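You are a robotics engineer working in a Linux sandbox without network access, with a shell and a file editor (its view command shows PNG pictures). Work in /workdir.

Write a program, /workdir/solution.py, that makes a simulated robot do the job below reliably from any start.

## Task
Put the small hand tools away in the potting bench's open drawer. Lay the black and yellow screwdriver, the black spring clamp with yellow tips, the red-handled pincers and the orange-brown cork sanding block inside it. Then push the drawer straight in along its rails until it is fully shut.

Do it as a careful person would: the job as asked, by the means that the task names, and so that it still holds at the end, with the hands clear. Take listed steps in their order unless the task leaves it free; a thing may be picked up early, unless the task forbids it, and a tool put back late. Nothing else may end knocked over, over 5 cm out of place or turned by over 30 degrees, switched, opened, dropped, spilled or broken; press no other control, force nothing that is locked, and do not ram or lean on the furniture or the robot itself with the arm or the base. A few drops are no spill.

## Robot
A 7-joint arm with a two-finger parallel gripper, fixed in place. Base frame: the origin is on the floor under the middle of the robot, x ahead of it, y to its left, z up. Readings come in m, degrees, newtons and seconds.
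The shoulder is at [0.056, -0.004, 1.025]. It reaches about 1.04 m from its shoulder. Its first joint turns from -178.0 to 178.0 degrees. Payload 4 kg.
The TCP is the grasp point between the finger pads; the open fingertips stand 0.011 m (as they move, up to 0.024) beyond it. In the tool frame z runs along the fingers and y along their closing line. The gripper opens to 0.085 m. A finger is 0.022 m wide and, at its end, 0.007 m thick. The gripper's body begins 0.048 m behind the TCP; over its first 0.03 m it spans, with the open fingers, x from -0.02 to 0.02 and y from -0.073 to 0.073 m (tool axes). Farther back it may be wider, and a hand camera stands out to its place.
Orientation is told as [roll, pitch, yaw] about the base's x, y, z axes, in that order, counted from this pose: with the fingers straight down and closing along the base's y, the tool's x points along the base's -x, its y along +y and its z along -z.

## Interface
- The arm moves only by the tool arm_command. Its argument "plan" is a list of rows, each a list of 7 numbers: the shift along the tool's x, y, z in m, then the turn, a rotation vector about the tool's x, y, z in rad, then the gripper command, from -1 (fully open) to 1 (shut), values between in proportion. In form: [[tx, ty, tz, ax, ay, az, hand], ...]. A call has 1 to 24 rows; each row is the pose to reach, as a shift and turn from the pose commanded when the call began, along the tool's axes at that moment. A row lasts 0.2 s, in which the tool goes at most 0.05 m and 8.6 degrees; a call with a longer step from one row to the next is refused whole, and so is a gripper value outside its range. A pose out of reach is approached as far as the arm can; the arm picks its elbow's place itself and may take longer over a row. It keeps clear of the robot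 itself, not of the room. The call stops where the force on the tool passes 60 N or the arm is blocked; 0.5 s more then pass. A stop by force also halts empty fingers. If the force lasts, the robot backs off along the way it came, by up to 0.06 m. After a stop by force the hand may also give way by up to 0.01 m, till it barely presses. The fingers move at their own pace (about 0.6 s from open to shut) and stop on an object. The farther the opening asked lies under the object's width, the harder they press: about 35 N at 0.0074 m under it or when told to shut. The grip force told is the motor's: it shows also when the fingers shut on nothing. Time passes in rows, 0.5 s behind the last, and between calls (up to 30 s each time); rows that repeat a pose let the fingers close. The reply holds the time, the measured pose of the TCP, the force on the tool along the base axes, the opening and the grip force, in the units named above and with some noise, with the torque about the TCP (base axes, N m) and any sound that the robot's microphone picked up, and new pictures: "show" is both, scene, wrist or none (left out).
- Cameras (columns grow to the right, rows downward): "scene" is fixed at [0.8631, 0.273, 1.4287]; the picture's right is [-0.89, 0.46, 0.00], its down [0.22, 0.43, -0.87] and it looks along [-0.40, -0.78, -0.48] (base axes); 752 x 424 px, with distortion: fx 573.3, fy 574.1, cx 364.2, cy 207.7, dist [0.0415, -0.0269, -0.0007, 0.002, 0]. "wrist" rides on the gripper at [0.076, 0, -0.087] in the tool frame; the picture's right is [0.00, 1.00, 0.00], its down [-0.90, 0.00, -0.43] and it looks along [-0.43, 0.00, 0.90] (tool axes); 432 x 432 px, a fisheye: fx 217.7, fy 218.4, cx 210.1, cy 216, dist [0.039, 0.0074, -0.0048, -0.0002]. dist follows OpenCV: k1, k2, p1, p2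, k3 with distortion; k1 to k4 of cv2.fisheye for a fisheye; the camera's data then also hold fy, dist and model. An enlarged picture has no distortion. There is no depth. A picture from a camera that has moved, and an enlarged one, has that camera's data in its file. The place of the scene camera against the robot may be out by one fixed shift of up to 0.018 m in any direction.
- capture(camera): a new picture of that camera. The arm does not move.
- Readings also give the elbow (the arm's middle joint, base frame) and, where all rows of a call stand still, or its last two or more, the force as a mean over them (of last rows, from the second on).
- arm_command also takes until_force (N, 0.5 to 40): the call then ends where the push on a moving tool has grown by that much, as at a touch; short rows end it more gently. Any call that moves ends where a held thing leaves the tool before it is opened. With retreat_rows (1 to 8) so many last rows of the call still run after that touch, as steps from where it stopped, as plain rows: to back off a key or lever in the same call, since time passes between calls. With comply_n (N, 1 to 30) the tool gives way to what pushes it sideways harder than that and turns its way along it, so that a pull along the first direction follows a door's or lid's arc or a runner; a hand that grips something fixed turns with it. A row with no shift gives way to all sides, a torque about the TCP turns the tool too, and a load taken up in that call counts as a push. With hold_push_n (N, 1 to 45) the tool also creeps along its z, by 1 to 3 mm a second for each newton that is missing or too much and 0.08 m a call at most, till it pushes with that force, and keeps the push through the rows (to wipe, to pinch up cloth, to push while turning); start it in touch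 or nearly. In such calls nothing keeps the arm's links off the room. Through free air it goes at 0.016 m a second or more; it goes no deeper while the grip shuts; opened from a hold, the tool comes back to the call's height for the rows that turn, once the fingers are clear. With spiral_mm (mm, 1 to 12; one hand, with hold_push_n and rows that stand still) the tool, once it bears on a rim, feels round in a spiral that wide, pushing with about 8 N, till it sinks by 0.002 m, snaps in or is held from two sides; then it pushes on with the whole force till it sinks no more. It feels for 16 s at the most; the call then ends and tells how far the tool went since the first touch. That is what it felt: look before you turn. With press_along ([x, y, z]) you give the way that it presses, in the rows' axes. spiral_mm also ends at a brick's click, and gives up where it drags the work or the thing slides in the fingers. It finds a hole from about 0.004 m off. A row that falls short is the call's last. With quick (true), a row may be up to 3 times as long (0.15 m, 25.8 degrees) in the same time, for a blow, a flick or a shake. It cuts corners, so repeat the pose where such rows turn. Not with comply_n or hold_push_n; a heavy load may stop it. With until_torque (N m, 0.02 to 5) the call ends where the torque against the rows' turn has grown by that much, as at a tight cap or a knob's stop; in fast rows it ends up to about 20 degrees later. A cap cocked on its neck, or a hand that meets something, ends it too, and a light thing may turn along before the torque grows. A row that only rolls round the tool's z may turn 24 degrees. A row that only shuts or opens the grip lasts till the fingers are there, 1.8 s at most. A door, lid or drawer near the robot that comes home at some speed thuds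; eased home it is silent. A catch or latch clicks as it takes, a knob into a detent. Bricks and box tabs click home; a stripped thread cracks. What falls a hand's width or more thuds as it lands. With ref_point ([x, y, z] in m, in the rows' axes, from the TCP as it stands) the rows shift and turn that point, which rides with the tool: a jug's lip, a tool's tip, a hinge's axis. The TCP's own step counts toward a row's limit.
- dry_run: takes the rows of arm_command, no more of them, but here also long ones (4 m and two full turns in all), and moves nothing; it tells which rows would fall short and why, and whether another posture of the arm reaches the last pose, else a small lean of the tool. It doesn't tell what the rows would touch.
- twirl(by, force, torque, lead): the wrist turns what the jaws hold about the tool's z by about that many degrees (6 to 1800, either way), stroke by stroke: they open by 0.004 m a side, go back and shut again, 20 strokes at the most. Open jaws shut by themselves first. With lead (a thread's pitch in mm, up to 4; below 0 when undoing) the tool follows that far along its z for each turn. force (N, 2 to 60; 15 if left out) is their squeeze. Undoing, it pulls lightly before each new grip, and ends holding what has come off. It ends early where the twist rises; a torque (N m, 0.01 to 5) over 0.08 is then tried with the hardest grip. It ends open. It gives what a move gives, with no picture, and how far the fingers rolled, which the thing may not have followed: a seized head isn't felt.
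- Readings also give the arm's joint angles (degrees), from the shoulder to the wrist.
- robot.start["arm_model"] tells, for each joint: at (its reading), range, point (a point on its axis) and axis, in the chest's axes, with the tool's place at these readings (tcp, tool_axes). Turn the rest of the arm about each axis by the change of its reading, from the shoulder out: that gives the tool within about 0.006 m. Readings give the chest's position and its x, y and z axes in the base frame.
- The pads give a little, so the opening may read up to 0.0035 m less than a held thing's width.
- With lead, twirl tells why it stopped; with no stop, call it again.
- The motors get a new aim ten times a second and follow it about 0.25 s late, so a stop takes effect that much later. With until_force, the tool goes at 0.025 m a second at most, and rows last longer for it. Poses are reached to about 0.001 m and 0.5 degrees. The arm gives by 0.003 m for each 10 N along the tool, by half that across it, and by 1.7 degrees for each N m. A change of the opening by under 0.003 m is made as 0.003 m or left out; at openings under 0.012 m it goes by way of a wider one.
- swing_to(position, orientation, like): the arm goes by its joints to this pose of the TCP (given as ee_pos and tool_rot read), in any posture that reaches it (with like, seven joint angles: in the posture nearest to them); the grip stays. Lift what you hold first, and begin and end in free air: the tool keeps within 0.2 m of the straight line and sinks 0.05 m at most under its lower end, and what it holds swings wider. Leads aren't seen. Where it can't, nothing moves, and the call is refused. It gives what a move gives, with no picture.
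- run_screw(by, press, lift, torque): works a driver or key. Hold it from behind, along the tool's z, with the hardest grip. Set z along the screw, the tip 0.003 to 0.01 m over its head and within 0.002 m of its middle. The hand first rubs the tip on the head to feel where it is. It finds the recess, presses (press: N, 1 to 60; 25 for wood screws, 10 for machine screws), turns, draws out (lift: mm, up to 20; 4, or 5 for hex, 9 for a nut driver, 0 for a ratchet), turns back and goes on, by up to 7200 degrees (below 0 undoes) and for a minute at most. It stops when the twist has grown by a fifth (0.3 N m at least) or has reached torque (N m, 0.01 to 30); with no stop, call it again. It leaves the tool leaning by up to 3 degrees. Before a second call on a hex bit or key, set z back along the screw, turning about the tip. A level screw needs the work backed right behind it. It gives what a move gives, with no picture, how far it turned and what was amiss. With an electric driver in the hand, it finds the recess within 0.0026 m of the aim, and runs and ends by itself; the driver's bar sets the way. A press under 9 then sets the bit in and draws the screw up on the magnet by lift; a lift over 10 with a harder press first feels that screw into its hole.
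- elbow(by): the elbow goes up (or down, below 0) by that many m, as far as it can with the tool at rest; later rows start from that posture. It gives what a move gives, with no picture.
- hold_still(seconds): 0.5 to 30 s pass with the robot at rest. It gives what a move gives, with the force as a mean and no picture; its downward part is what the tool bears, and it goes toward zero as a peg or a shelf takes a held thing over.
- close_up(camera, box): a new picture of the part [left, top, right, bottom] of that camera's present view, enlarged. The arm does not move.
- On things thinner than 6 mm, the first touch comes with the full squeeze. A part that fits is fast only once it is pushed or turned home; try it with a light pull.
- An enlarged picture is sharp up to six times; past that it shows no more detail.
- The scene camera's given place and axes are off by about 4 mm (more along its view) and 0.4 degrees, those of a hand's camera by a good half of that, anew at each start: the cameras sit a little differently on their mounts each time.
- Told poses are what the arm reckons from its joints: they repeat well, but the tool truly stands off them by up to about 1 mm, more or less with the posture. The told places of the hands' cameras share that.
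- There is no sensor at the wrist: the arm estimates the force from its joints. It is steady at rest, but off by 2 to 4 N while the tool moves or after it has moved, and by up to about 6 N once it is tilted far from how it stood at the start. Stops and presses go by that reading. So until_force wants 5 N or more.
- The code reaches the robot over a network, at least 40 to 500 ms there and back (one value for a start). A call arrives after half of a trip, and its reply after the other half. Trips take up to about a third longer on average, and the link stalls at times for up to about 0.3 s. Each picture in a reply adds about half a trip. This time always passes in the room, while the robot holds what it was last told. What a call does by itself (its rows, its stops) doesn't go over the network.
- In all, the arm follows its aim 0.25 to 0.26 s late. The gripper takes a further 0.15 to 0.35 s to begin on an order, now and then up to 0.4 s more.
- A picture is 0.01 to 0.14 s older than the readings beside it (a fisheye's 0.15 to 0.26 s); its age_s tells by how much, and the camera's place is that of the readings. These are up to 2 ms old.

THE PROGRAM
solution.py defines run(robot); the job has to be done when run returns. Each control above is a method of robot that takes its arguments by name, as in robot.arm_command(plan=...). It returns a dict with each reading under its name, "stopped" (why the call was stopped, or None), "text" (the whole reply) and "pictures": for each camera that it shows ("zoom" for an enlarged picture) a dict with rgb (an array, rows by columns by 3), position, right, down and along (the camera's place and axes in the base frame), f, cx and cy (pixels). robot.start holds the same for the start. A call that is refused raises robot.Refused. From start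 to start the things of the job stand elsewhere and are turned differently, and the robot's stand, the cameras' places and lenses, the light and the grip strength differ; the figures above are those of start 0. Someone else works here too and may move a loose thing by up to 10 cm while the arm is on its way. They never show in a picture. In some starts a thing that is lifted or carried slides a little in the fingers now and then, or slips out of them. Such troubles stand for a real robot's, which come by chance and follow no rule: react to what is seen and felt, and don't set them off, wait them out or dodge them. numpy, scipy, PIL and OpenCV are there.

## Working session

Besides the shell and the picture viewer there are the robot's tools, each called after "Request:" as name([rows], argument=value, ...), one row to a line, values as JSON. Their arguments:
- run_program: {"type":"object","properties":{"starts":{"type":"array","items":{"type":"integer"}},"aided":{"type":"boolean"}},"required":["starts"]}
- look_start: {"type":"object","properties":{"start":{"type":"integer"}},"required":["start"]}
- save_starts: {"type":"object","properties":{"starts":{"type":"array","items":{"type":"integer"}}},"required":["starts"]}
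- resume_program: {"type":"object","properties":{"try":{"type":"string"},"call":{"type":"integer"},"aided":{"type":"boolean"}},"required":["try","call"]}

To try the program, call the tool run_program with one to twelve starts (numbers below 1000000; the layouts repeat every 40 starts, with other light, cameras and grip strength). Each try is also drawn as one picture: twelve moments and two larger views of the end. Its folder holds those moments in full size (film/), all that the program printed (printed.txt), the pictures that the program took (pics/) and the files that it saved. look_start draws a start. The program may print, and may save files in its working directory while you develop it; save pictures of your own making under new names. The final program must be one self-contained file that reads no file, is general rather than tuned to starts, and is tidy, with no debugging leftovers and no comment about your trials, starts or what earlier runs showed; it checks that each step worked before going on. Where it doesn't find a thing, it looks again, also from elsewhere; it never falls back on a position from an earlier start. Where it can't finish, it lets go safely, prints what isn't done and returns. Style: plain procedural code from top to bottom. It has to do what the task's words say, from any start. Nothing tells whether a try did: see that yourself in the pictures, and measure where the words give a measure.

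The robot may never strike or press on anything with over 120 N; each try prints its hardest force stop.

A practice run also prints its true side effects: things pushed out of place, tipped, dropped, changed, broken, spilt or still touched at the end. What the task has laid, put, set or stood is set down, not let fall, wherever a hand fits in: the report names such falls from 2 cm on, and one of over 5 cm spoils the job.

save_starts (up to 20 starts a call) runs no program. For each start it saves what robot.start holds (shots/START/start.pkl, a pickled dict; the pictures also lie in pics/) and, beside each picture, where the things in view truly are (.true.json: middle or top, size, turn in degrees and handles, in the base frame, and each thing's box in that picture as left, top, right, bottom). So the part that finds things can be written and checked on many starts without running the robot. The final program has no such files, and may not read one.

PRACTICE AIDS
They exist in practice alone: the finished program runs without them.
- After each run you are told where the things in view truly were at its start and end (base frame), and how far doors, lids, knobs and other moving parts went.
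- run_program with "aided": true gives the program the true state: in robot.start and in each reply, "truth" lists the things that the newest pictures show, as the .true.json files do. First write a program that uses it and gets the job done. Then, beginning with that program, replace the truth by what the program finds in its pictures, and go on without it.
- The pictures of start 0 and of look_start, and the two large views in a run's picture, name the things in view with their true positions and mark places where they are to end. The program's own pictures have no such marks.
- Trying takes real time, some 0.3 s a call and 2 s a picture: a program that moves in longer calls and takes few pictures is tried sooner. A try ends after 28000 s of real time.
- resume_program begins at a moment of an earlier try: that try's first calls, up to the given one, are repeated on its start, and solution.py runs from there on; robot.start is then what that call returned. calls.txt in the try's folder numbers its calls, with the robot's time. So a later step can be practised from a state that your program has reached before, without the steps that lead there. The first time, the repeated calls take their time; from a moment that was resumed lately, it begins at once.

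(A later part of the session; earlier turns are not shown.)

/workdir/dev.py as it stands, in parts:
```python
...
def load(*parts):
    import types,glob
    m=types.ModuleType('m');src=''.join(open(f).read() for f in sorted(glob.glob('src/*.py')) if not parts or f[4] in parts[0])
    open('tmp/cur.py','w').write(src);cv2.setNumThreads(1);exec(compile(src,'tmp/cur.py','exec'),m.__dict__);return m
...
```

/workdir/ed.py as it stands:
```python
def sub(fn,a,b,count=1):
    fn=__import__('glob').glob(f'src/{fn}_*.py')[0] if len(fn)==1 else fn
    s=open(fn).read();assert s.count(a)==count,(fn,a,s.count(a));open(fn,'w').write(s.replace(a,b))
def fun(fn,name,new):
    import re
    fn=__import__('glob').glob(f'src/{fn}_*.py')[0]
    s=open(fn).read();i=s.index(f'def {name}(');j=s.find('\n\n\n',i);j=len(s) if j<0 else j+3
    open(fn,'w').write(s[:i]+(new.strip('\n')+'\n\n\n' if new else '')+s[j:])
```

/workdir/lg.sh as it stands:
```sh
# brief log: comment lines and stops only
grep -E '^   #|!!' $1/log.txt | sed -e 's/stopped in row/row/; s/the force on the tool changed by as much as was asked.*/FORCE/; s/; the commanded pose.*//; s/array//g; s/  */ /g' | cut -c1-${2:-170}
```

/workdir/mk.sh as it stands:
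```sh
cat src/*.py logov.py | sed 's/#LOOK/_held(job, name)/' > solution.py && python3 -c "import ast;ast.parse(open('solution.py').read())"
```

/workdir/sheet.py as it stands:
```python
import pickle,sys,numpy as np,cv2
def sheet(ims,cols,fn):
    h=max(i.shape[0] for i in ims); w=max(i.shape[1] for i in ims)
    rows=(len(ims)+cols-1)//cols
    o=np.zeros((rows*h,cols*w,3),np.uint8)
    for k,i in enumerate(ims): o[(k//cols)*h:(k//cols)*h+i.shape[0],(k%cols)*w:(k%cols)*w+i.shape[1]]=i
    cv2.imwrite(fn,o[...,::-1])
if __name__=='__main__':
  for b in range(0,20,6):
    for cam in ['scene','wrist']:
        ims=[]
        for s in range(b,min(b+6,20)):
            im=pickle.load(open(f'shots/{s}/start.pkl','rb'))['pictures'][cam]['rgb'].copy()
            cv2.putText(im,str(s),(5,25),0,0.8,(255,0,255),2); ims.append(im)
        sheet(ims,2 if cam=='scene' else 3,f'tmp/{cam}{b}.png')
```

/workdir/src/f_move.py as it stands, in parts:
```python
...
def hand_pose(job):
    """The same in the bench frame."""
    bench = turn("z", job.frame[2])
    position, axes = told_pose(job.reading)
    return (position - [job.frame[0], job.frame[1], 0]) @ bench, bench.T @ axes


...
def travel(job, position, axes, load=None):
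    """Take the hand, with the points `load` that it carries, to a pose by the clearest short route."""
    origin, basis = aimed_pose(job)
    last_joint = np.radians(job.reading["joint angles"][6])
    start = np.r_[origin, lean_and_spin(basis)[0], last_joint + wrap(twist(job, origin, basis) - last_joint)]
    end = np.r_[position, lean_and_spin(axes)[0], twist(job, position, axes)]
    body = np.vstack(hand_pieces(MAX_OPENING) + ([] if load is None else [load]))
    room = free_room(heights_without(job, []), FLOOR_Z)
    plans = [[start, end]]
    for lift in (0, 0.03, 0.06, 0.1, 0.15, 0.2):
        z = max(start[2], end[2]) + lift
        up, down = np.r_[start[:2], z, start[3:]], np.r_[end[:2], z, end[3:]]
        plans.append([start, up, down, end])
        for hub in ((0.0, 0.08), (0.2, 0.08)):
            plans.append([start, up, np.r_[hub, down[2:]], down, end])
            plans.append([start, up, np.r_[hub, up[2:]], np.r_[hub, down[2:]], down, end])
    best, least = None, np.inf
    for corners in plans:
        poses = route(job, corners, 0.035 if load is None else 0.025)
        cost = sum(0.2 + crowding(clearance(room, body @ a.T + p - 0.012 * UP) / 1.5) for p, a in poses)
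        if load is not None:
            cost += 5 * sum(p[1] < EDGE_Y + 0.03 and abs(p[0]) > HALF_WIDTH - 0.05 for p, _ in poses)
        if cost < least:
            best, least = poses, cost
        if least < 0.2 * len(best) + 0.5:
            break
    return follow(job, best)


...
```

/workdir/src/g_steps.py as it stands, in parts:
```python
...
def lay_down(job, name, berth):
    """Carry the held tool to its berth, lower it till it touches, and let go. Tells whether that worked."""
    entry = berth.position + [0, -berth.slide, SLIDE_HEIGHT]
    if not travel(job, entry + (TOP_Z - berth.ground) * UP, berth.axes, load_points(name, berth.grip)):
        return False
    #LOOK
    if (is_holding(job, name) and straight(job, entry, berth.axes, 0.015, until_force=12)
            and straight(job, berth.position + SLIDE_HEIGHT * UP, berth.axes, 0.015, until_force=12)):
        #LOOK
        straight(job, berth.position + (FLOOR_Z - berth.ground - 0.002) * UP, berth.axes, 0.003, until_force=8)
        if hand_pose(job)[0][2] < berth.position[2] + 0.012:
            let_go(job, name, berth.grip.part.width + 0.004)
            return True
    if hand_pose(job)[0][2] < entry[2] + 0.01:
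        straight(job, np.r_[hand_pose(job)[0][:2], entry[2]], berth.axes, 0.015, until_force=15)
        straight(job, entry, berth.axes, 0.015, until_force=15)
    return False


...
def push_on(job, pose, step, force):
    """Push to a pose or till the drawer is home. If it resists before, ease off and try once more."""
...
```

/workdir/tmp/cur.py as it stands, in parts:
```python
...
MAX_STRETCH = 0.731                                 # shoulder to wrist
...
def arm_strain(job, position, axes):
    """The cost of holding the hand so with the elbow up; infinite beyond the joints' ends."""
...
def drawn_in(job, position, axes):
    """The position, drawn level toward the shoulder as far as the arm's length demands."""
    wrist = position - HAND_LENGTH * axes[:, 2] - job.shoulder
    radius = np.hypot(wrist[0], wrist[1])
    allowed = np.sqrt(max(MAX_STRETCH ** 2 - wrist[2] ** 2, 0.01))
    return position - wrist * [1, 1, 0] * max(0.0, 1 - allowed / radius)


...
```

Request:
run_program(starts=[19,0,6,15,23,26], aided=true)

```text
start 19: the program ran to its end; ended at 411 s after 143 calls; force stops 0; side effects: none; picture: runs/021_start19/film.png
truly, at the start (base frame, m): cross-head screwdriver middle [0.108, 0.81, 0.893], turned 176.0 degrees; left potting bench drawer inside top [0.221, 0.562, 0.727], turned 0.0 degrees; spring clamp middle [0.294, 0.624, 0.892], turned 149.0 degrees; pincers middle [0.551, 0.649, 0.887], turned 138.0 degrees; sanding block middle [0.074, 0.693, 0.895], turned -36.0 degrees; left potting bench drawer middle [0.221, 0.465, 0.759], slid to 0.3 (shut 0.0, open 0.385); vice screw bar middle [-0.07, 0.508, 0.926], turned to 0.0 degrees (shut 0.0, open 200.0); vice jaw middle [-0.07, 0.583, 0.95], slid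 to 0.0 (shut 0.0, open 0.08); folding rule middle [0.101, 0.434, 0.744], turned 0.0 degrees; pencil middle [0.121, 0.504, 0.731], turned 0.0 degrees
truly, at the end (base frame, m): left potting bench drawer middle [0.221, 0.765, 0.759], slid to 0.0 (shut 0.0, open 0.385); vice screw bar middle [-0.07, 0.508, 0.926], turned to 0.0 degrees (shut 0.0, open 200.0); vice jaw middle [-0.07, 0.583, 0.95], slid to 0.0 (shut 0.0, open 0.08)
truly, parts that move: left potting bench drawer slides from 0 (shut) to 385 (open) mm: 300 at the start, -0 to 300 on the way, 0 at the end; vice screw bar turns from 0 (shut) to 200 (open) degrees: 0 at the start, 0 to 0 on the way, 0 at the end; vice jaw slides from 0 (shut) to 80 (open) mm: 0 at the start, 0 to 0 on the way, 0 at the end; pincers handle turns from 0 (shut) to 35 (open) degrees: 0 at the start, 0 to 1.8 on the way, 1.8 at the end; right potting bench drawer slides from 0 (shut) to 385 (open) mm: 0 at the start, 0 to 0 on the way, 0 at the end
The sanding block slipped out of the fingers.
The four tools are in the drawer and it is shut.

start 0: the program ran to its end; ended at 389 s after 127 calls; force stops 0; side effects: none; picture: runs/021_start0/film.png
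truly, at the start (base frame, m): cross-head screwdriver middle [0.768, -0.478, 0.893], turned 50.0 degrees; left potting bench drawer inside top [0.524, -0.412, 0.727], turned -135.0 degrees; spring clamp middle [0.571, -0.511, 0.892], turned -36.0 degrees; pincers middle [0.489, -0.642, 0.887], turned 158.0 degrees; sanding block middle [0.662, -0.396, 0.895], turned -105.0 degrees; left potting bench drawer middle [0.456, -0.343, 0.759], slid to 0.3 (shut 0.0, open 0.385)
truly, at the end (base frame, m): left potting bench drawer middle [0.668, -0.556, 0.759], slid to 0.0 (shut 0.0, open 0.385); vice screw bar middle [0.692, -0.168, 0.926], turned to 0.0 degrees (shut 0.0, open 200.0); vice jaw middle [0.744, -0.221, 0.95], slid to 0.0 (shut 0.0, open 0.08)
truly, parts that move: left potting bench drawer slides from 0 (shut) to 385 (open) mm: 300 at the start, -0 to 300 on the way, 0 at the end; pincers handle turns from 0 (shut) to 35 (open) degrees: 0 at the start, 0 to 0 on the way, 0 at the end; vice screw bar turns from 0 (shut) to 200 (open) degrees: 0 at the start, 0 to 0 on the way, 0 at the end; vice jaw slides from 0 (shut) to 80 (open) mm: 0 at the start, 0 to 0 on the way, 0 at the end
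The four tools are in the drawer and it is shut.

start 6: the program ran to its end; ended at 353 s after 121 calls; force stops 0; side effects: none; picture: runs/021_start6/film.png
truly, at the start (base frame, m): cross-head screwdriver middle [0.574, 0.645, 0.893], turned -50.0 degrees; left potting bench drawer inside top [0.483, 0.382, 0.727], turned -45.0 degrees; spring clamp middle [0.591, 0.357, 0.892], turned -58.0 degrees; pincers middle [0.88, 0.076, 0.887], turned 140.0 degrees; sanding block middle [0.488, 0.583, 0.895], turned -158.0 degrees; left potting bench drawer middle [0.414, 0.314, 0.759], slid to 0.3 (shut 0.0, open 0.385); vice screw bar middle [0.239, 0.55, 0.926], turned to 0.0 degrees (shut 0.0, open 200.0); vice jaw middle [0.292, 0.603, 0.95], slid to 0.0 (shut 0.0, open 0.08); folding rule middle [0.308, 0.377, 0.744], turned -45.0 degrees; pencil middle [0.371, 0.412, 0.731], turned -45.0 degrees
truly, at the end (base frame, m): left potting bench drawer middle [0.627, 0.526, 0.759], slid to 0.0 (shut 0.0, open 0.385); vice screw bar middle [0.239, 0.55, 0.926], turned to 0.0 degrees (shut 0.0, open 200.0); vice jaw middle [0.292, 0.603, 0.95], slid to 0.0 (shut 0.0, open 0.08)
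truly, parts that move: left potting bench drawer slides from 0 (shut) to 385 (open) mm: 300 at the start, -0 to 300 on the way, 0 at the end; vice screw bar turns from 0 (shut) to 200 (open) degrees: 0 at the start, 0 to 0 on the way, 0 at the end; vice jaw slides from 0 (shut) to 80 (open) mm: 0 at the start, 0 to 0 on the way, 0 at the end; pincers handle turns from 0 (shut) to 35 (open) degrees: 0 at the start, 0 to 0 on the way, 0 at the end; right potting bench drawer slides from 0 (shut) to 385 (open) mm: 0 at the start, 0 to 0 on the way, 0 at the end
The four tools are in the drawer and it is shut.

start 15: the program ran to its end; ended at 458 s after 138 calls; force stops 0; side effects: none; picture: runs/021_start15/film.png
truly, at the start (base frame, m): cross-head screwdriver middle [0.514, 0.619, 0.893], turned 32.0 degrees; left potting bench drawer inside top [0.377, 0.489, 0.727], turned -45.0 degrees; spring clamp middle [0.696, 0.526, 0.892], turned -58.0 degrees; pincers middle [0.605, 0.375, 0.887], turned 106.0 degrees; sanding block middle [0.419, 0.708, 0.895], turned -67.0 degrees; left potting bench drawer middle [0.308, 0.42, 0.759], slid to 0.3 (shut 0.0, open 0.385); vice screw bar middle [0.133, 0.656, 0.926], turned to 0.0 degrees (shut 0.0, open 200.0); vice jaw middle [0.186, 0.709, 0.95], slid to 0.0 (shut 0.0, open 0.08); folding rule middle [0.202, 0.483, 0.744], turned -45.0 degrees
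truly, at the end (base frame, m): left potting bench drawer middle [0.521, 0.632, 0.759], slid to 0.0 (shut 0.0, open 0.385); vice screw bar middle [0.133, 0.656, 0.926], turned to 0.0 degrees (shut 0.0, open 200.0); vice jaw middle [0.186, 0.709, 0.95], slid to 0.0 (shut 0.0, open 0.08)
truly, parts that move: left potting bench drawer slides from 0 (shut) to 385 (open) mm: 300 at the start, -0 to 300 on the way, 0 at the end; vice screw bar turns from 0 (shut) to 200 (open) degrees: 0 at the start, 0 to 0 on the way, 0 at the end; vice jaw slides from 0 (shut) to 80 (open) mm: 0 at the start, 0 to 0 on the way, 0 at the end; pincers handle turns from 0 (shut) to 35 (open) degrees: 0 at the start, 0 to 0 on the way, 0 at the end; right potting bench drawer slides from 0 (shut) to 385 (open) mm: 0 at the start, 0 to 0 on the way, 0 at the end
The screwdriver slipped out of the fingers.
The four tools are in the drawer and it is shut.

start 23: the program ran to its end; ended at 437 s after 147 calls; force stops 0; side effects: none; picture: runs/021_start23/film.png
truly, at the start (base frame, m): cross-head screwdriver middle [0.592, 0.621, 0.893], turned -43.0 degrees; left potting bench drawer inside top [0.483, 0.382, 0.727], turned -45.0 degrees; spring clamp middle [0.689, 0.475, 0.892], turned -103.0 degrees; pincers middle [0.744, 0.332, 0.887], turned -138.0 degrees; sanding block middle [0.566, 0.409, 0.895], turned -44.0 degrees; left potting bench drawer middle [0.414, 0.314, 0.759], slid to 0.3 (shut 0.0, open 0.385); masking tape middle [0.527, 0.186, 0.739], turned -45.0 degrees
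truly, at the end (base frame, m): left potting bench drawer middle [0.627, 0.526, 0.759], slid to 0.0 (shut 0.0, open 0.385); vice screw bar middle [0.239, 0.55, 0.926], turned to 0.0 degrees (shut 0.0, open 200.0); vice jaw middle [0.292, 0.603, 0.95], slid to 0.0 (shut 0.0, open 0.08)
truly, parts that move: left potting bench drawer slides from 0 (shut) to 385 (open) mm: 300 at the start, -0 to 300 on the way, 0 at the end; vice screw bar turns from 0 (shut) to 200 (open) degrees: 0 at the start, 0 to 0 on the way, 0 at the end; vice jaw slides from 0 (shut) to 80 (open) mm: 0 at the start, 0 to 0 on the way, 0 at the end; pincers handle turns from 0 (shut) to 35 (open) degrees: 0 at the start, 0 to 0 on the way, 0 at the end
The spring clamp slipped out of the fingers.
The spring clamp slipped out of the fingers.
The four tools are in the drawer and it is shut.

start 26: the program ran to its end; ended at 337 s after 117 calls; force stops 0; side effects: none; picture: runs/021_start26/film.png
truly, at the start (base frame, m): cross-head screwdriver middle [0.698, 0.084, 0.893], turned 91.0 degrees; left potting bench drawer inside top [0.662, 0.079, 0.727], turned -90.0 degrees; spring clamp middle [0.833, 0.099, 0.892], turned 147.0 degrees; pincers middle [0.735, -0.234, 0.887], turned 170.0 degrees; sanding block middle [0.888, 0.244, 0.895], turned 95.0 degrees; left potting bench drawer middle [0.565, 0.079, 0.759], slid to 0.3 (shut 0.0, open 0.385); vice screw bar middle [0.608, 0.37, 0.926], turned to 0.0 degrees (shut 0.0, open 200.0)
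truly, at the end (base frame, m): left potting bench drawer middle [0.865, 0.079, 0.759], slid to 0.0 (shut 0.0, open 0.385); vice screw bar middle [0.608, 0.37, 0.926], turned to 0.0 degrees (shut 0.0, open 200.0); vice jaw middle [0.683, 0.37, 0.95], slid to 0.0 (shut 0.0, open 0.08)
truly, parts that move: left potting bench drawer slides from 0 (shut) to 385 (open) mm: 300 at the start, -0 to 300 on the way, 0 at the end; vice screw bar turns from 0 (shut) to 200 (open) degrees: 0 at the start, 0 to 0 on the way, 0 at the end; pincers handle turns from 0 (shut) to 35 (open) degrees: 0 at the start, 0 to 0 on the way, 0 at the end; vice jaw slides from 0 (shut) to 80 (open) mm: 0 at the start, 0 to 0 on the way, 0 at the end; right potting bench drawer slides from 0 (shut) to 385 (open) mm: 0 at the start, 0 to 0 on the way, 0 at the end
The four tools are in the drawer and it is shut.
```

```bash
cd /workdir && cat > ev.sh <<'E'
# events only
for r in "$@"; do echo "== $r"; sh lg.sh $r 200 | grep -E 'False|_nearer|put_back|left the tool|LOST|find_missing|Z0\.|g0\.7[4-9]|cost [1-9][0-9]\.|!!' | grep -v -E 'lay_down.*row 1[4-6]: FORCE|push_on.*FORCE' | cut -c1-190; done
E
sh ev.sh runs/021*
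```

```text
== runs/021_start0
 # rake_nearer screwdriver None cost 4.9 want [-76.5 171. 214.9] got [-86.8 172.9 211.4]
 # choose_berth spring clamp (([-135., -30., 90.]), 'g0.727 slide 0.054 cost 11.2 grip 1.6', ([ 0. , 40.003, 15. , 0. , 22. ]), ([-6., 40.]))
 # rake_nearer pincers None cost 3.5 want [107.9 57.4 338.4] got [114.7 56.7 342.8]
 # choose_berth pincers (([ 12., -42., -10.]), 'g0.727 slide 0.009 cost 13.7 grip 0.5', ([180.013, 0. , -10. , 0. , 22. ]), ([2., 9.]))
== runs/021_start15
17 78.1 straight<pick_up:screwdriver<stow:screwdriver [ -8.8 135.8 963.4] F [1.5, -2.5, -0.6] w 0.0 30.4 [ 62 53 12 40 -5 75 -22] !! row 5: the held thing left the tool
 # pick_up screwdriver False
 # rake_nearer spring clamp None cost 5.0 want [184.5 218.1 327.5] got [179.8 218.1 325.9]
 # lay_down sanding block False
 # choose_berth sanding block (([-30., 12., 110.]), 'g0.727 slide 0.081 cost 16.5 grip 2.8', ([ 0. , 30.002, -42. , 0. , 22. ]), ([-3., 31.]))
 # lay_down sanding block False
 # choose_berth sanding block (([192., 15., 80.]), 'g0.727 slide 0.081 cost 16.9 grip 2.8', ([ 0. , 30.002, -42. , 0. , 22. ]), ([-9., 32.]))
 # follow_tools [sand [192.8 17.6 79.7] D 0.88/0.71 err[-3.4 0.1 -0.7] Z0.749 tilt13]
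== runs/021_start19
 # rake_nearer screwdriver None cost 2.0 want [-98.9 183.3 160.7] got [-105.3 190.2 157.7]
28 105.7 travel<lay_down:screwdriver<stow:screwdriver [-32.7 21.7 997.3] F [0.6, 0.4, -0.3] w 0.0285 25.0 [ 69 63 -17 16 1 117 -76] !! out of reach, approached as far as the arm can: row 7 (
 # lay_down screwdriver False
 # rake_nearer pincers None cost 3.9 want [260.9 82.6 108.3] got [257.6 70.7 112.6]
87 261.1 straight<lay_down:pincers<stow:pincers [-47.6 -29.6 774.3] F [0.1, -1.0, -2.4] w 0.0435 23.5 [ 48 48 -28 113 -5 -2 64] !! row 12: FORCE
 # lay_down pincers False
 # choose_berth pincers (([-123., -24., 30.]), 'g0.727 slide 0.045 cost 14.5 grip 1.1', ([ 0. , 30.002, -10. , 0. , 22. ]), ([18., 29.]))
112 329.0 straight<pick_up:sanding block<stow:sanding block [-133.9 122.3 960.9] F [2.1, -0.1, -0.2] w 0.0512 0.1 [ 70 52 -28 48 5 72 57] !! row 5: the held thing left the tool
 # pick_up sanding block False
 # follow_tools [sand [-32.5 -42.8 60.1] D 0.85/1.00 err[-1.9 -2.7 0.1] Z0.748 tilt5]
== runs/021_start23
 # rake_nearer screwdriver None cost 4.9 want [-80.2 212.1 41.9] got [-78.3 206.5 35.3]
49 176.5 straight<pick_up:spring clamp<stow:spring clamp [ 80.3 171.8 957.6] F [3.1, -0.4, -1.6] w 0.0439 2.5 [ 18 54 -28 50 1 58 46] !! row 5: the held thing left the tool
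 # pick_up spring clamp False
60 207.3 straight<pick_up:spring clamp<stow:spring clamp [ 81.3 171.2 958.4] F [3.7, -0.9, -1.6] w 0.0 34.3 [ 25 59 -22 32 6 76 43] !! row 5: the held thing left the tool
 # pick_up spring clamp False
 # drag_nearer pincers [180.013 6. 58. 0. 22. ] cost 3.6 want [178. 48.9 267. ] got [177.4 47.5 266.9]
 # choose_berth sanding block (([-180., -39., -140.]), 'g0.727 slide 0.072 cost 13.5 grip 0.0', ([180.013, 0. , -12. , 0. , 22. ]), ([-10., 12.]))
 # follow_tools [sand [-186.2 -34.5 -140.8] D 0.87/1.00 err[-1. 3.6 -1.2] Z0.747 tilt9]
== runs/021_start26
 # pick_up spring clamp False
 # rake_nearer sanding block None cost 3.0 want [-110.9 134. 50.6] got [-105.9 134. 50.8]
== runs/021_start6
 # choose_berth screwdriver (([27., 3., 20.]), 'g0.727 slide 0.054 cost 11.5 grip 8.7', ([ 0. , 0. , -78. , 30.002, 22. ]), ([-10., 28.]))
 # drag_nearer pincers [180.013 30.002 58. 0. 22. ] cost 4.1 want [175.7 71.9 184.3] got [172.6 72.2 184. ]
 # choose_berth pincers (([ 72., -33., -160.]), 'g0.727 slide 0.036 cost 12.0 grip 1.7', ([180.013, 6. , -10. , 0. , 22. ]), ([-0., 19.]))
 # follow_tools [pinc [ 65.7 -26.4 -160.7] D 0.77/1.00 err[ 2.9 -1.6 -0.8] Z0.738 tilt2]
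```

```bash
cd /workdir && f(){ sed 's/  */ /g; s/array//g; s/sanding block/blk/g; s/spring clamp/clamp/g' | cut -c1-$1; }; grep -A22 -m1 "choose_berth sanding" runs/021_start15/log.txt | tail -n 14 | f 200;  grep -A50 -m1 "choose_berth sanding" runs/021_start15/log.txt | tail -n 28 | f 200; echo; grep -B3 -A8 "^28 " runs/021_start19/log.txt | f 420; echo;  grep -B9 -A4 "^87 " runs/021_start19/log.txt | f 170; grep "choose_berth pinc" runs/021_start19/log.txt | f 200
```

```text
 # held blk [25. -0. 29.] tilt 0
101 334.2 travel<lay_down:blk<stow:blk [ 226. -106.2 954.8] F [2.0, -2.7, -0.6] w 0.0619 37.7 [ 27 12 -2 122 -15 16 6]
 # held blk [24. -1. 31.] tilt 9
103 341.9 straight<lay_down:blk<stow:blk [ 225.6 -105.5 801.4] F [1.3, -1.2, 1.2] w 0.0619 38.0 [ 16 36 -18 131 -18 -17 13]
104 346.2 straight<lay_down:blk<stow:blk [225.2 -24.4 802.4] F [0.3, -1.9, 0.3] w 0.0619 37.3 [ 25 39 -10 116 -22 -6 14]
 # held blk [23. -0. 34.] tilt 12
106 350.8 straight<lay_down:blk<stow:blk [225.5 -23.2 770. ] F [0.1, -1.5, 1.0] w 0.0619 37.6 [ 24 44 -12 117 -20 -14 14] !! stopped in row 14: the force on the tool changed by as much as was asked; t
107 352.9 straight<lay_down:blk<stow:blk [225.4 -24. 801.3] F [0.7, 0.0, -0.9] w 0.0619 37.3 [ 26 39 -9 116 -22 -6 14]
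108 357.1 straight<lay_down:blk<stow:blk [ 226.2 -106. 802.6] F [0.8, 0.8, -0.1] w 0.0619 37.3 [ 16 36 -18 130 -17 -16 12]
 # lay_down blk False
109 359.2 straight<rise_clear<stow:blk [ 227.4 -105.2 971.2] F [0.3, -1.0, -1.9] w 0.0619 37.2 [ 30 11 1 118 -14 22 4]
 # choose_berth blk (([-30., 12., 110.]), 'g0.727 slide 0.081 cost 16.5 grip 2.8', ([ 0. , 30.002, -42. , 0. , 22. ]), ([-3., 31.]))
110 362.6 travel<lay_down:blk<stow:blk [ -18.1 -100.4 957.1] F [0.9, -1.7, -1.0] w 0.0619 37.5 [ 68 14 2 118 20 20 -17]
 # held blk [22. -0. 34.] tilt 11
112 370.4 straight<lay_down:blk<stow:blk [ -18.9 -102.6 802. ] F [1.8, -0.8, -1.5] w 0.0619 37.7 [ 85 37 24 129 23 -14 -25]
113 374.6 straight<lay_down:blk<stow:blk [-18.9 -21.3 801.7] F [-0.9, -1.3, -1.4] w 0.0619 37.6 [ 72 40 13 114 28 -4 -25]
 # held blk [22. 0. 33.] tilt 12
115 379.0 straight<lay_down:blk<stow:blk [-20. -20.6 770.6] F [1.9, -1.6, 1.4] w 0.0619 37.2 [ 74 45 16 115 26 -10 -25] !! stopped in row 15: the force on the tool changed by as much as was asked; the
116 381.1 straight<lay_down:blk<stow:blk [-19. -21.5 800.8] F [0.6, -0.6, 0.0] w 0.0619 37.4 [ 72 40 14 114 27 -4 -25]
117 385.4 straight<lay_down:blk<stow:blk [ -18.5 -103.6 801.1] F [0.0, -1.7, -0.8] w 0.0619 37.5 [ 85 37 24 129 21 -14 -23]
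 # lay_down blk False
118 387.4 straight<rise_clear<stow:blk [ -19.4 -103.5 969.7] F [-0.3, -0.7, -1.8] w 0.0619 37.4 [ 74 12 7 117 18 22 -15]
 # choose_berth blk (([192., 15., 80.]), 'g0.727 slide 0.081 cost 16.9 grip 2.8', ([ 0. , 30.002, -42. , 0. , 22. ]), ([-9., 32.]))
119 390.5 travel<lay_down:blk<stow:blk [ 188.4 -100.9 959. ] F [1.5, -0.3, -0.5] w 0.0619 37.9 [ 11 14 -17 120 -38 22 37]
 # held blk [22. -0. 33.] tilt 17
121 398.2 straight<lay_down:blk<stow:blk [ 189.2 -101.8 806.1] F [0.6, -2.3, -0.3] w 0.0619 37.5 [ -8 46 -46 129 -40 -17 51]
122 402.3 straight<lay_down:blk<stow:blk [189.8 -21.2 805.3] F [0.8, -2.0, 0.8] w 0.0619 37.8 [ 6 45 -33 115 -48 -6 55]
 # held blk [23. -0. 33.] tilt 17
124 407.3 straight<lay_down:blk<stow:blk [189.2 -20.7 767.1] F [-0.3, -1.1, -1.3] w 0.0619 37.1 [ 3 53 -39 116 -42 -15 53] !! stopped in row 16: the force on the tool changed by as much as was asked; 
125 409.0 set_opening<let_go:blk<lay_down:blk [190.1 -21.3 766.7] F [0.3, -1.3, 1.2] w 0.0688 0.1 [ 3 53 -38 116 -42 -14 53]
126 410.8 straight<let_go:blk<lay_down:blk [197.6 -22.5 797. ] F [0.7, -1.0, -0.5] w 0.0688 0.0 [ 4 47 -35 116 -45 -8 53]
 # lay_down blk True
127 412.9 straight<rise_clear<stow:blk [199.4 -21.2 970.2] F [0.9, -0.7, -0.1] w 0.0688 0.1 [ 26 21 -1 106 -35 30 30]
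128 414.6 travel<look_from<stow:blk [ 202.8 -127.6 1062. ] F [1.0, -1.1, 0.1] w 0.0853 0.0 [ 39 6 7 101 -5 54 10]
130 418.2 travel<look_from<stow:blk [-120.7 -210.2 1059. ] F [2.8, -0.6, -0.4] w 0.0853 0.0 [ 67 6 -19 102 12 55 -29]
 # follow_tools [sand [192.8 17.6 79.7] D 0.88/0.71 err[-3.4 0.1 -0.7] Z0.749 tilt13]
132 428.8 travel<shut_drawer<do_job [ -0.3 -309.3 959.5] F [-0.6, -0.3, 1.1] w 0.0202 0.0 [ 57 4 -14 120 1 56 -27]
133 436.5 straight<shut_drawer<do_job [ 0.1 -310. 789.8] F [1.4, -1.6, 1.2] w 0.0202 0.0 [ 67 28 -5 135 8 18 -34]
134 442.3 straight<push_on<shut_drawer [ 0.3 -187.8 787.6] F [-1.7, -2.2, -0.2] w 0.0202 0.0 [ 62 34 -4 120 10 22 -29]
135 448.7 straight<push_on<shut_drawer [ -0. -49.3 776. ] F [-2.7, -4.1, -0.6] w 0.0202 0.2 [ 85 47 27 126 6 -25 -34]
136 453.8 straight<push_on<shut_drawer [ -0.3 18.1 771.7] F [-0.9, -2.8, 0.3] w 0.0202 0.1 [ 78 49 23 114 10 -16 -34] !! heard: click stopped in row 19: the force on the tool changed by as much as was
137 455.6 straight<shut_drawer<do_job [ 0.2 -81.4 772. ] F [0.9, -0.5, -1.5] w 0.0202 0.1 [ 87 46 27 131 3 -29 -32]

26 103.1 straight<pick_up:screwdriver<stow:screwdriver [-51.5 164.5 967.5] F [1.0, -0.1, -0.9] w 0.0285 25.2 [ 75 57 4 34 -23 78 -92]
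 # pick_up screwdriver True
 # held screwdriver [-49. 1. 40.] tilt 1
28 105.7 travel<lay_down:screwdriver<stow:screwdriver [-32.7 21.7 997.3] F [0.6, 0.4, -0.3] w 0.0285 25.0 [ 69 63 -17 16 1 117 -76] !! out of reach, approached as far as the arm can: row 7 (row 7: joint 6 at its end (1 is at the shoulder); short by 0.007 m and 2.0 degrees)
 # lay_down screwdriver False
 # choose_berth screwdriver (([ 0., -147., -160.]), 'g0.727 slide 0.000 cost 2.0 grip 1.3', ([180.013, -20.001, -64. , -10.001, 22. ]), ([-18., -9.]))
29 112.8 travel<lay_down:screwdriver<stow:screwdriver [ 55.5 -125.6 957.7] F [0.3, 0.4, 0.0] w 0.0285 24.9 [ 46 43 -22 66 2 89 -45]
 # held screwdriver [-49. -0. 39.] tilt 12
31 119.7 straight<lay_down:screwdriver<stow:screwdriver [ 55.4 -125.8 804.4] F [0.4, 1.1, 1.2] w 0.0285 24.6 [ 46 54 -21 76 6 69 -44]
32 120.4 straight<lay_down:screwdriver<stow:screwdriver [ 55.5 -125.7 804.8] F [0.3, 1.1, 1.1] w 0.0285 24.9 [ 46 53 -21 76 6 69 -44]
 # held screwdriver [-50. 0. 40.] tilt 12
34 124.7 straight<lay_down:screwdriver<stow:screwdriver [ 56.1 -125.9 761.4] F [0.0, 1.1, 1.8] w 0.0285 25.2 [ 46 57 -20 77 6 65 -44] !! stopped in row 16: the force on the tool changed by as much as was asked; the commanded pose now lies on the row's line, as far along as the tool got

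79 243.3 set_opening<take_hold:pincers<pick_up:pincers [258.9 64.2 904.8] F [1.3, -1.4, 3.2] w 0.044 24.2 [ 38 64 -26 38 -4 67 66]
80 244.9 straight<pick_up:pincers<stow:pincers [258.4 64.9 958.4] F [1.1, 0.5, -3.6] w 0.044 24.3 [ 39 62 -26 30 -4 75 64]
 # pick_up pincers True
 # held pincers [-7. -4. 17.] tilt 0
82 248.2 travel<lay_down:pincers<stow:pincers [-47.4 -93.3 953.3] F [0.6, -0.1, -2.7] w 0.0435 23.5 [ 32 21 -41 115 -11 24 64]
 # held pincers [-11. -4. 17.] tilt 7
84 255.0 straight<lay_down:pincers<stow:pincers [-47.4 -92.7 800.7] F [1.2, -0.2, -3.0] w 0.0435 23.4 [ 40 42 -33 124 -4 -4 66]
85 258.1 straight<lay_down:pincers<stow:pincers [-47.2 -30.1 800.9] F [0.8, -0.9, -2.6] w 0.0435 23.0 [ 48 44 -28 113 -6 2 63]
 # held pincers [-12. -4. 17.] tilt 7
87 261.1 straight<lay_down:pincers<stow:pincers [-47.6 -29.6 774.3] F [0.1, -1.0, -2.4] w 0.0435 23.5 [ 48 48 -28 113 -5 -2 64] !! stopped in row 12: the force on the too
88 262.7 straight<lay_down:pincers<stow:pincers [-47.3 -30.5 799.9] F [0.4, -0.3, -3.4] w 0.0435 23.7 [ 48 44 -29 114 -5 1 63]
89 265.8 straight<lay_down:pincers<stow:pincers [-46.9 -93.9 800.3] F [2.0, -0.7, -3.7] w 0.0432 23.0 [ 40 42 -33 124 -2 -5 64]
 # lay_down pincers False
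90 267.6 straight<rise_clear<stow:pincers [-47.5 -96. 970.1] F [0.4, -1.3, -2.9] w 0.0432 23.0 [ 28 20 -45 114 -10 26 62]
 # choose_berth pincers (([-48., -24., 120.]), 'g0.727 slide 0.063 cost 8.0 grip 1.1', ([ 0. , 30.002, -10. , 0. , 22. ]), ([-8., 30.]))
 # choose_berth pincers (([-123., -24., 30.]), 'g0.727 slide 0.045 cost 14.5 grip 1.1', ([ 0. , 30.002, -10. , 0. , 22. ]), ([18., 29.]))
```

```bash
cd /workdir && f(){ sed 's/  */ /g; s/array//g; s/sanding block/blk/g; s/spring clamp/clamp/g' | cut -c1-$1; }; grep -A40 -m1 "choose_berth spring" runs/021_start23/log.txt | grep -v -E 'travel|rise_clear' | f 170; echo;  grep -A14 -m1 "choose_berth spring" runs/021_start26/log.txt | f 170
```

```text
 # choose_berth clamp (([-72., -21., -90.]), 'g0.727 slide 0.063 cost 7.3 grip 0.9', ([180.013, 30.002, 15. , 0. , 22. ]), ([ 6., 30.]))
 # follow_tools [spri [ 61.2 202.2 302. ] T 0.69/1.00 err[-0.9 -0.7 -0.4]]
45 168.5 straight<reach_round:clamp<take_hold:clamp [ 80.4 171.8 943.1] F [3.7, 1.2, -1.1] w 0.078 0.0 [ 17 55 -28 51 1 56 46]
 # follow_tools [spri [ 60.8 202.1 302.2] T 0.63/1.00 err[-1. -1.2 -0.2]]
47 173.1 straight<reach_round:clamp<take_hold:clamp [ 79.9 172.3 902.9] F [2.2, -0.7, 1.0] w 0.078 0.0 [ 17 57 -28 54 1 51 48]
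48 175.0 set_opening<take_hold:clamp<pick_up:clamp [ 79.6 172. 903.6] F [1.5, -1.0, 2.8] w 0.0564 42.9 [ 17 57 -28 54 1 51 48]
49 176.5 straight<pick_up:clamp<stow:clamp [ 80.3 171.8 957.6] F [3.1, -0.4, -1.6] w 0.0439 2.5 [ 18 54 -28 50 1 58 46] !! stopped in row 5: the held thing left the tool;
50 178.1 is_holding:clamp<pick_up:clamp<stow:clamp [ 80.2 171.9 958.1] F [3.0, -0.1, -1.7] w 0.0 34.9 [ 18 54 -28 50 1 58 46]
 # follow_tools [spri [ 64. 197.8 303.6] T 0.68/1.00 err[-1.1 -0.9 0.2]]
 # pick_up clamp False
 # choose_berth clamp (([ -72., -27., -100.]), 'g0.727 slide 0.063 cost 7.7 grip 0.5', ([180.013, 20.001, 15. , 0. , 22. ]), ([ 3., 20.]))
 # follow_tools [spri [ 63.6 198.8 303.6] T 0.68/1.00 err[-2.2 -0.7 0.3]]
56 199.2 straight<reach_round:clamp<take_hold:clamp [ 80.5 173. 943.5] F [2.9, 0.5, -1.9] w 0.078 0.1 [ 25 60 -22 33 6 74 43]
 # follow_tools [spri [ 64.4 197.5 303.5] T 0.66/1.00 err[-0.7 -0.7 0.1]]
58 203.8 straight<reach_round:clamp<take_hold:clamp [ 81.4 171.7 903.4] F [2.9, 0.2, -1.5] w 0.078 0.1 [ 24 61 -22 39 6 68 44]
59 205.5 set_opening<take_hold:clamp<pick_up:clamp [ 81.4 171.6 904.2] F [2.7, 0.1, -1.7] w 0.0564 42.4 [ 24 61 -23 39 6 67 44]
60 207.3 straight<pick_up:clamp<stow:clamp [ 81.3 171.2 958.4] F [3.7, -0.9, -1.6] w 0.0 34.3 [ 25 59 -22 32 6 76 43] !! stopped in row 5: the held thing left the tool; t
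61 209.0 is_holding:clamp<pick_up:clamp<stow:clamp [ 81.7 171.1 958.6] F [3.6, -0.6, -1.4] w 0.0 34.9 [ 25 59 -22 32 6 76 43]
 # follow_tools [spri [ 68.3 190. 303.9] T 0.68/1.00 err[-2.9 -1.6 -0.5]]
 # pick_up clamp False
 # choose_berth clamp (([ -72., -27., -100.]), 'g0.727 slide 0.063 cost 8.6 grip 1.4', ([180.013, 20.001, 15. , 0. , 22. ]), ([ 3., 20.]))
 # follow_tools [spri [ 69. 188.8 303.6] T 0.69/1.00 err[-1.5 -1.7 -0.8]]
67 231.2 straight<reach_round:clamp<take_hold:clamp [ 86.3 163. 943.9] F [3.1, -1.3, -1.3] w 0.078 0.1 [ 24 58 -22 37 5 72 44]
 # follow_tools [spri [ 70. 189.2 304.3] T 0.65/1.00 err[-1.3 -0.7 -0.1]]
69 236.3 straight<reach_round:clamp<take_hold:clamp [ 87.8 163.5 903.9] F [3.2, -1.3, -2.8] w 0.078 0.1 [ 23 60 -22 42 5 67 45]
70 238.2 set_opening<take_hold:clamp<pick_up:clamp [ 87. 163.5 904.2] F [3.0, -1.2, -2.5] w 0.0569 42.9 [ 23 60 -22 42 5 67 45]
71 239.9 straight<pick_up:clamp<stow:clamp [ 86.9 163. 959.9] F [3.4, -1.7, -3.9] w 0.0569 42.4 [ 24 58 -22 34 5 75 44]
 # pick_up clamp True
 # held clamp [24. 22. 21.] tilt 1
 # held clamp [25. 23. 21.] tilt 1
75 250.3 straight<lay_down:clamp<stow:clamp [ -77.9 -120.7 794.9] F [2.7, -0.7, -1.4] w 0.0569 42.6 [ 64 33 10 125 24 4 -45]
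76 253.5 straight<lay_down:clamp<stow:clamp [-77.9 -58.1 795. ] F [2.4, 0.2, -3.4] w 0.0569 42.7 [ 57 37 3 113 24 12 -42]
 # held clamp [24. 22. 22.] tilt 1

 # choose_berth clamp (([-135., -18., -90.]), 'g0.727 slide 0.063 cost 6.5 grip 0.9', ([180.013, 30.002, 15. , 0. , 22. ]), ([-6., 30.]))
32 111.5 travel<reach_round:clamp<take_hold:clamp [ -66.4 142.2 1007.1] F [1.8, 0.4, 0.0] w 0.0851 0.1 [ 22 54 6 35 19 73 -55]
 # follow_tools [spri [-35.1 185. 236.7] T 0.62/1.00 err[ 0.3 -1.7 0.1]]
34 117.3 straight<reach_round:clamp<take_hold:clamp [-53.4 156.8 942.2] F [0.7, -0.6, 0.6] w 0.0779 0.1 [ 21 57 7 41 20 64 -57]
 # follow_tools [spri [ -4. 123.3 215.2] T 0.49/0.60 err[-0.8 -0. -0.3]]
 # pick_up clamp False
36 120.4 straight<rise_clear<stow_tools [-53. 157. 968.] F [0.8, 0.9, 1.1] w 0.0779 0.0 [ 21 56 6 37 19 68 -55]
 # choose_berth clamp (([-135., -21., -90.]), 'g0.727 slide 0.063 cost 6.5 grip 0.5', ([180.013, 20.001, 15. , 0. , 22. ]), ([-7., 20.]))
37 131.0 travel<reach_round:clamp<take_hold:clamp [ -40.4 97.4 1010.2] F [1.5, 1.5, -0.3] w 0.0851 0.0 [ 19 59 7 20 13 94 -68]
 # follow_tools [spri [ -3.4 122.7 215.3] T 0.57/1.00 err[-0.9 0.8 -0.3]]
39 137.1 straight<reach_round:clamp<take_hold:clamp [-28.5 104.5 942.2] F [0.2, 0.2, 2.1] w 0.0779 0.0 [ 19 59 7 33 13 82 -71]
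 # follow_tools [spri [ -4.8 123.4 215.8] T 0.58/1.00 err[-0.1 -0.6 0.3]]
41 141.6 straight<reach_round:clamp<take_hold:clamp [-30. 105.2 901.7] F [-0.3, -0.5, 1.1] w 0.0779 0.1 [ 19 59 7 39 13 75 -72]
42 143.4 set_opening<take_hold:clamp<pick_up:clamp [-29.9 105.1 902.4] F [-0.6, -1.5, 0.2] w 0.0562 21.3 [ 19 59 7 39 13 75 -72]
43 145.0 straight<pick_up:clamp<stow:clamp [-30.3 105.2 956.9] F [0.6, -0.6, -0.4] w 0.0562 20.7 [ 19 58 7 31 12 84 -69]
```

```bash
cd /workdir && python3 - <<'E'
from dev import *
m=load()
ims=[]
for r in (15,23,19,6,0,26):
    L=pickle.load(open(f'runs/021_start{r}/log.pkl','rb'))
    W=[e for e in L if 'look_from' in e['who']][-2:]
    ims.append(np.vstack([e['pictures']['wrist']['rgb'][40:300] for e in W]))
cv2.imwrite('tmp/a.png',np.vstack([np.hstack(ims[:3]),np.hstack(ims[3:])])[...,::-1])
E
```

```text
(no output)
```

View /workdir/tmp/a.png

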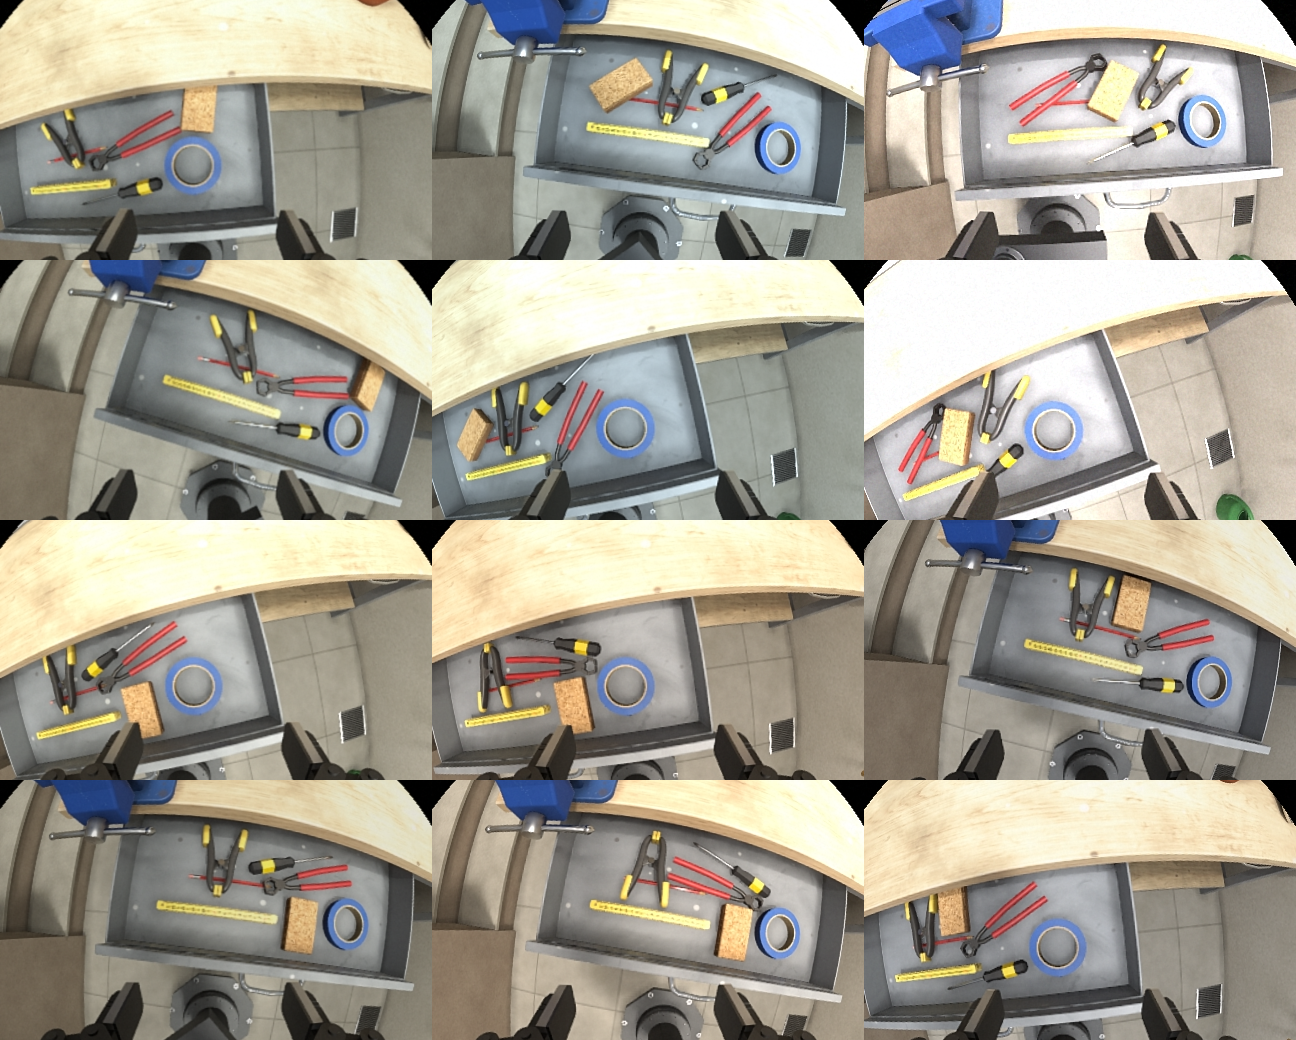

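```bash
cd /workdir && python3 - <<'E'
from ed import *
sub('g','if hand_pose(job)[0][2] < berth.position[2] + 0.012:','if hand_pose(job)[0][2] < berth.position[2] + 0.018:')
sub('b','allowed = np.sqrt(max(MAX_STRETCH ** 2 - wrist[2] ** 2, 0.01))','allowed = np.sqrt(max(MAX_STRETCH ** 2 - wrist[2] ** 2, 0.01)) - 1e-6')
sub('f','''        plans.append([start, up, down, end])
''','''        plans += [[start, up, down, end], [start, up, np.r_[down[:3], up[3:]], down, end]]
''')
sub('f','''        if load is not None:
''','''        cost += sum(arm_strain(job, p, a) > 99 for p, a in poses)
        if load is not None:
''')
E
sh mk.sh
```

```text
(no output)
```

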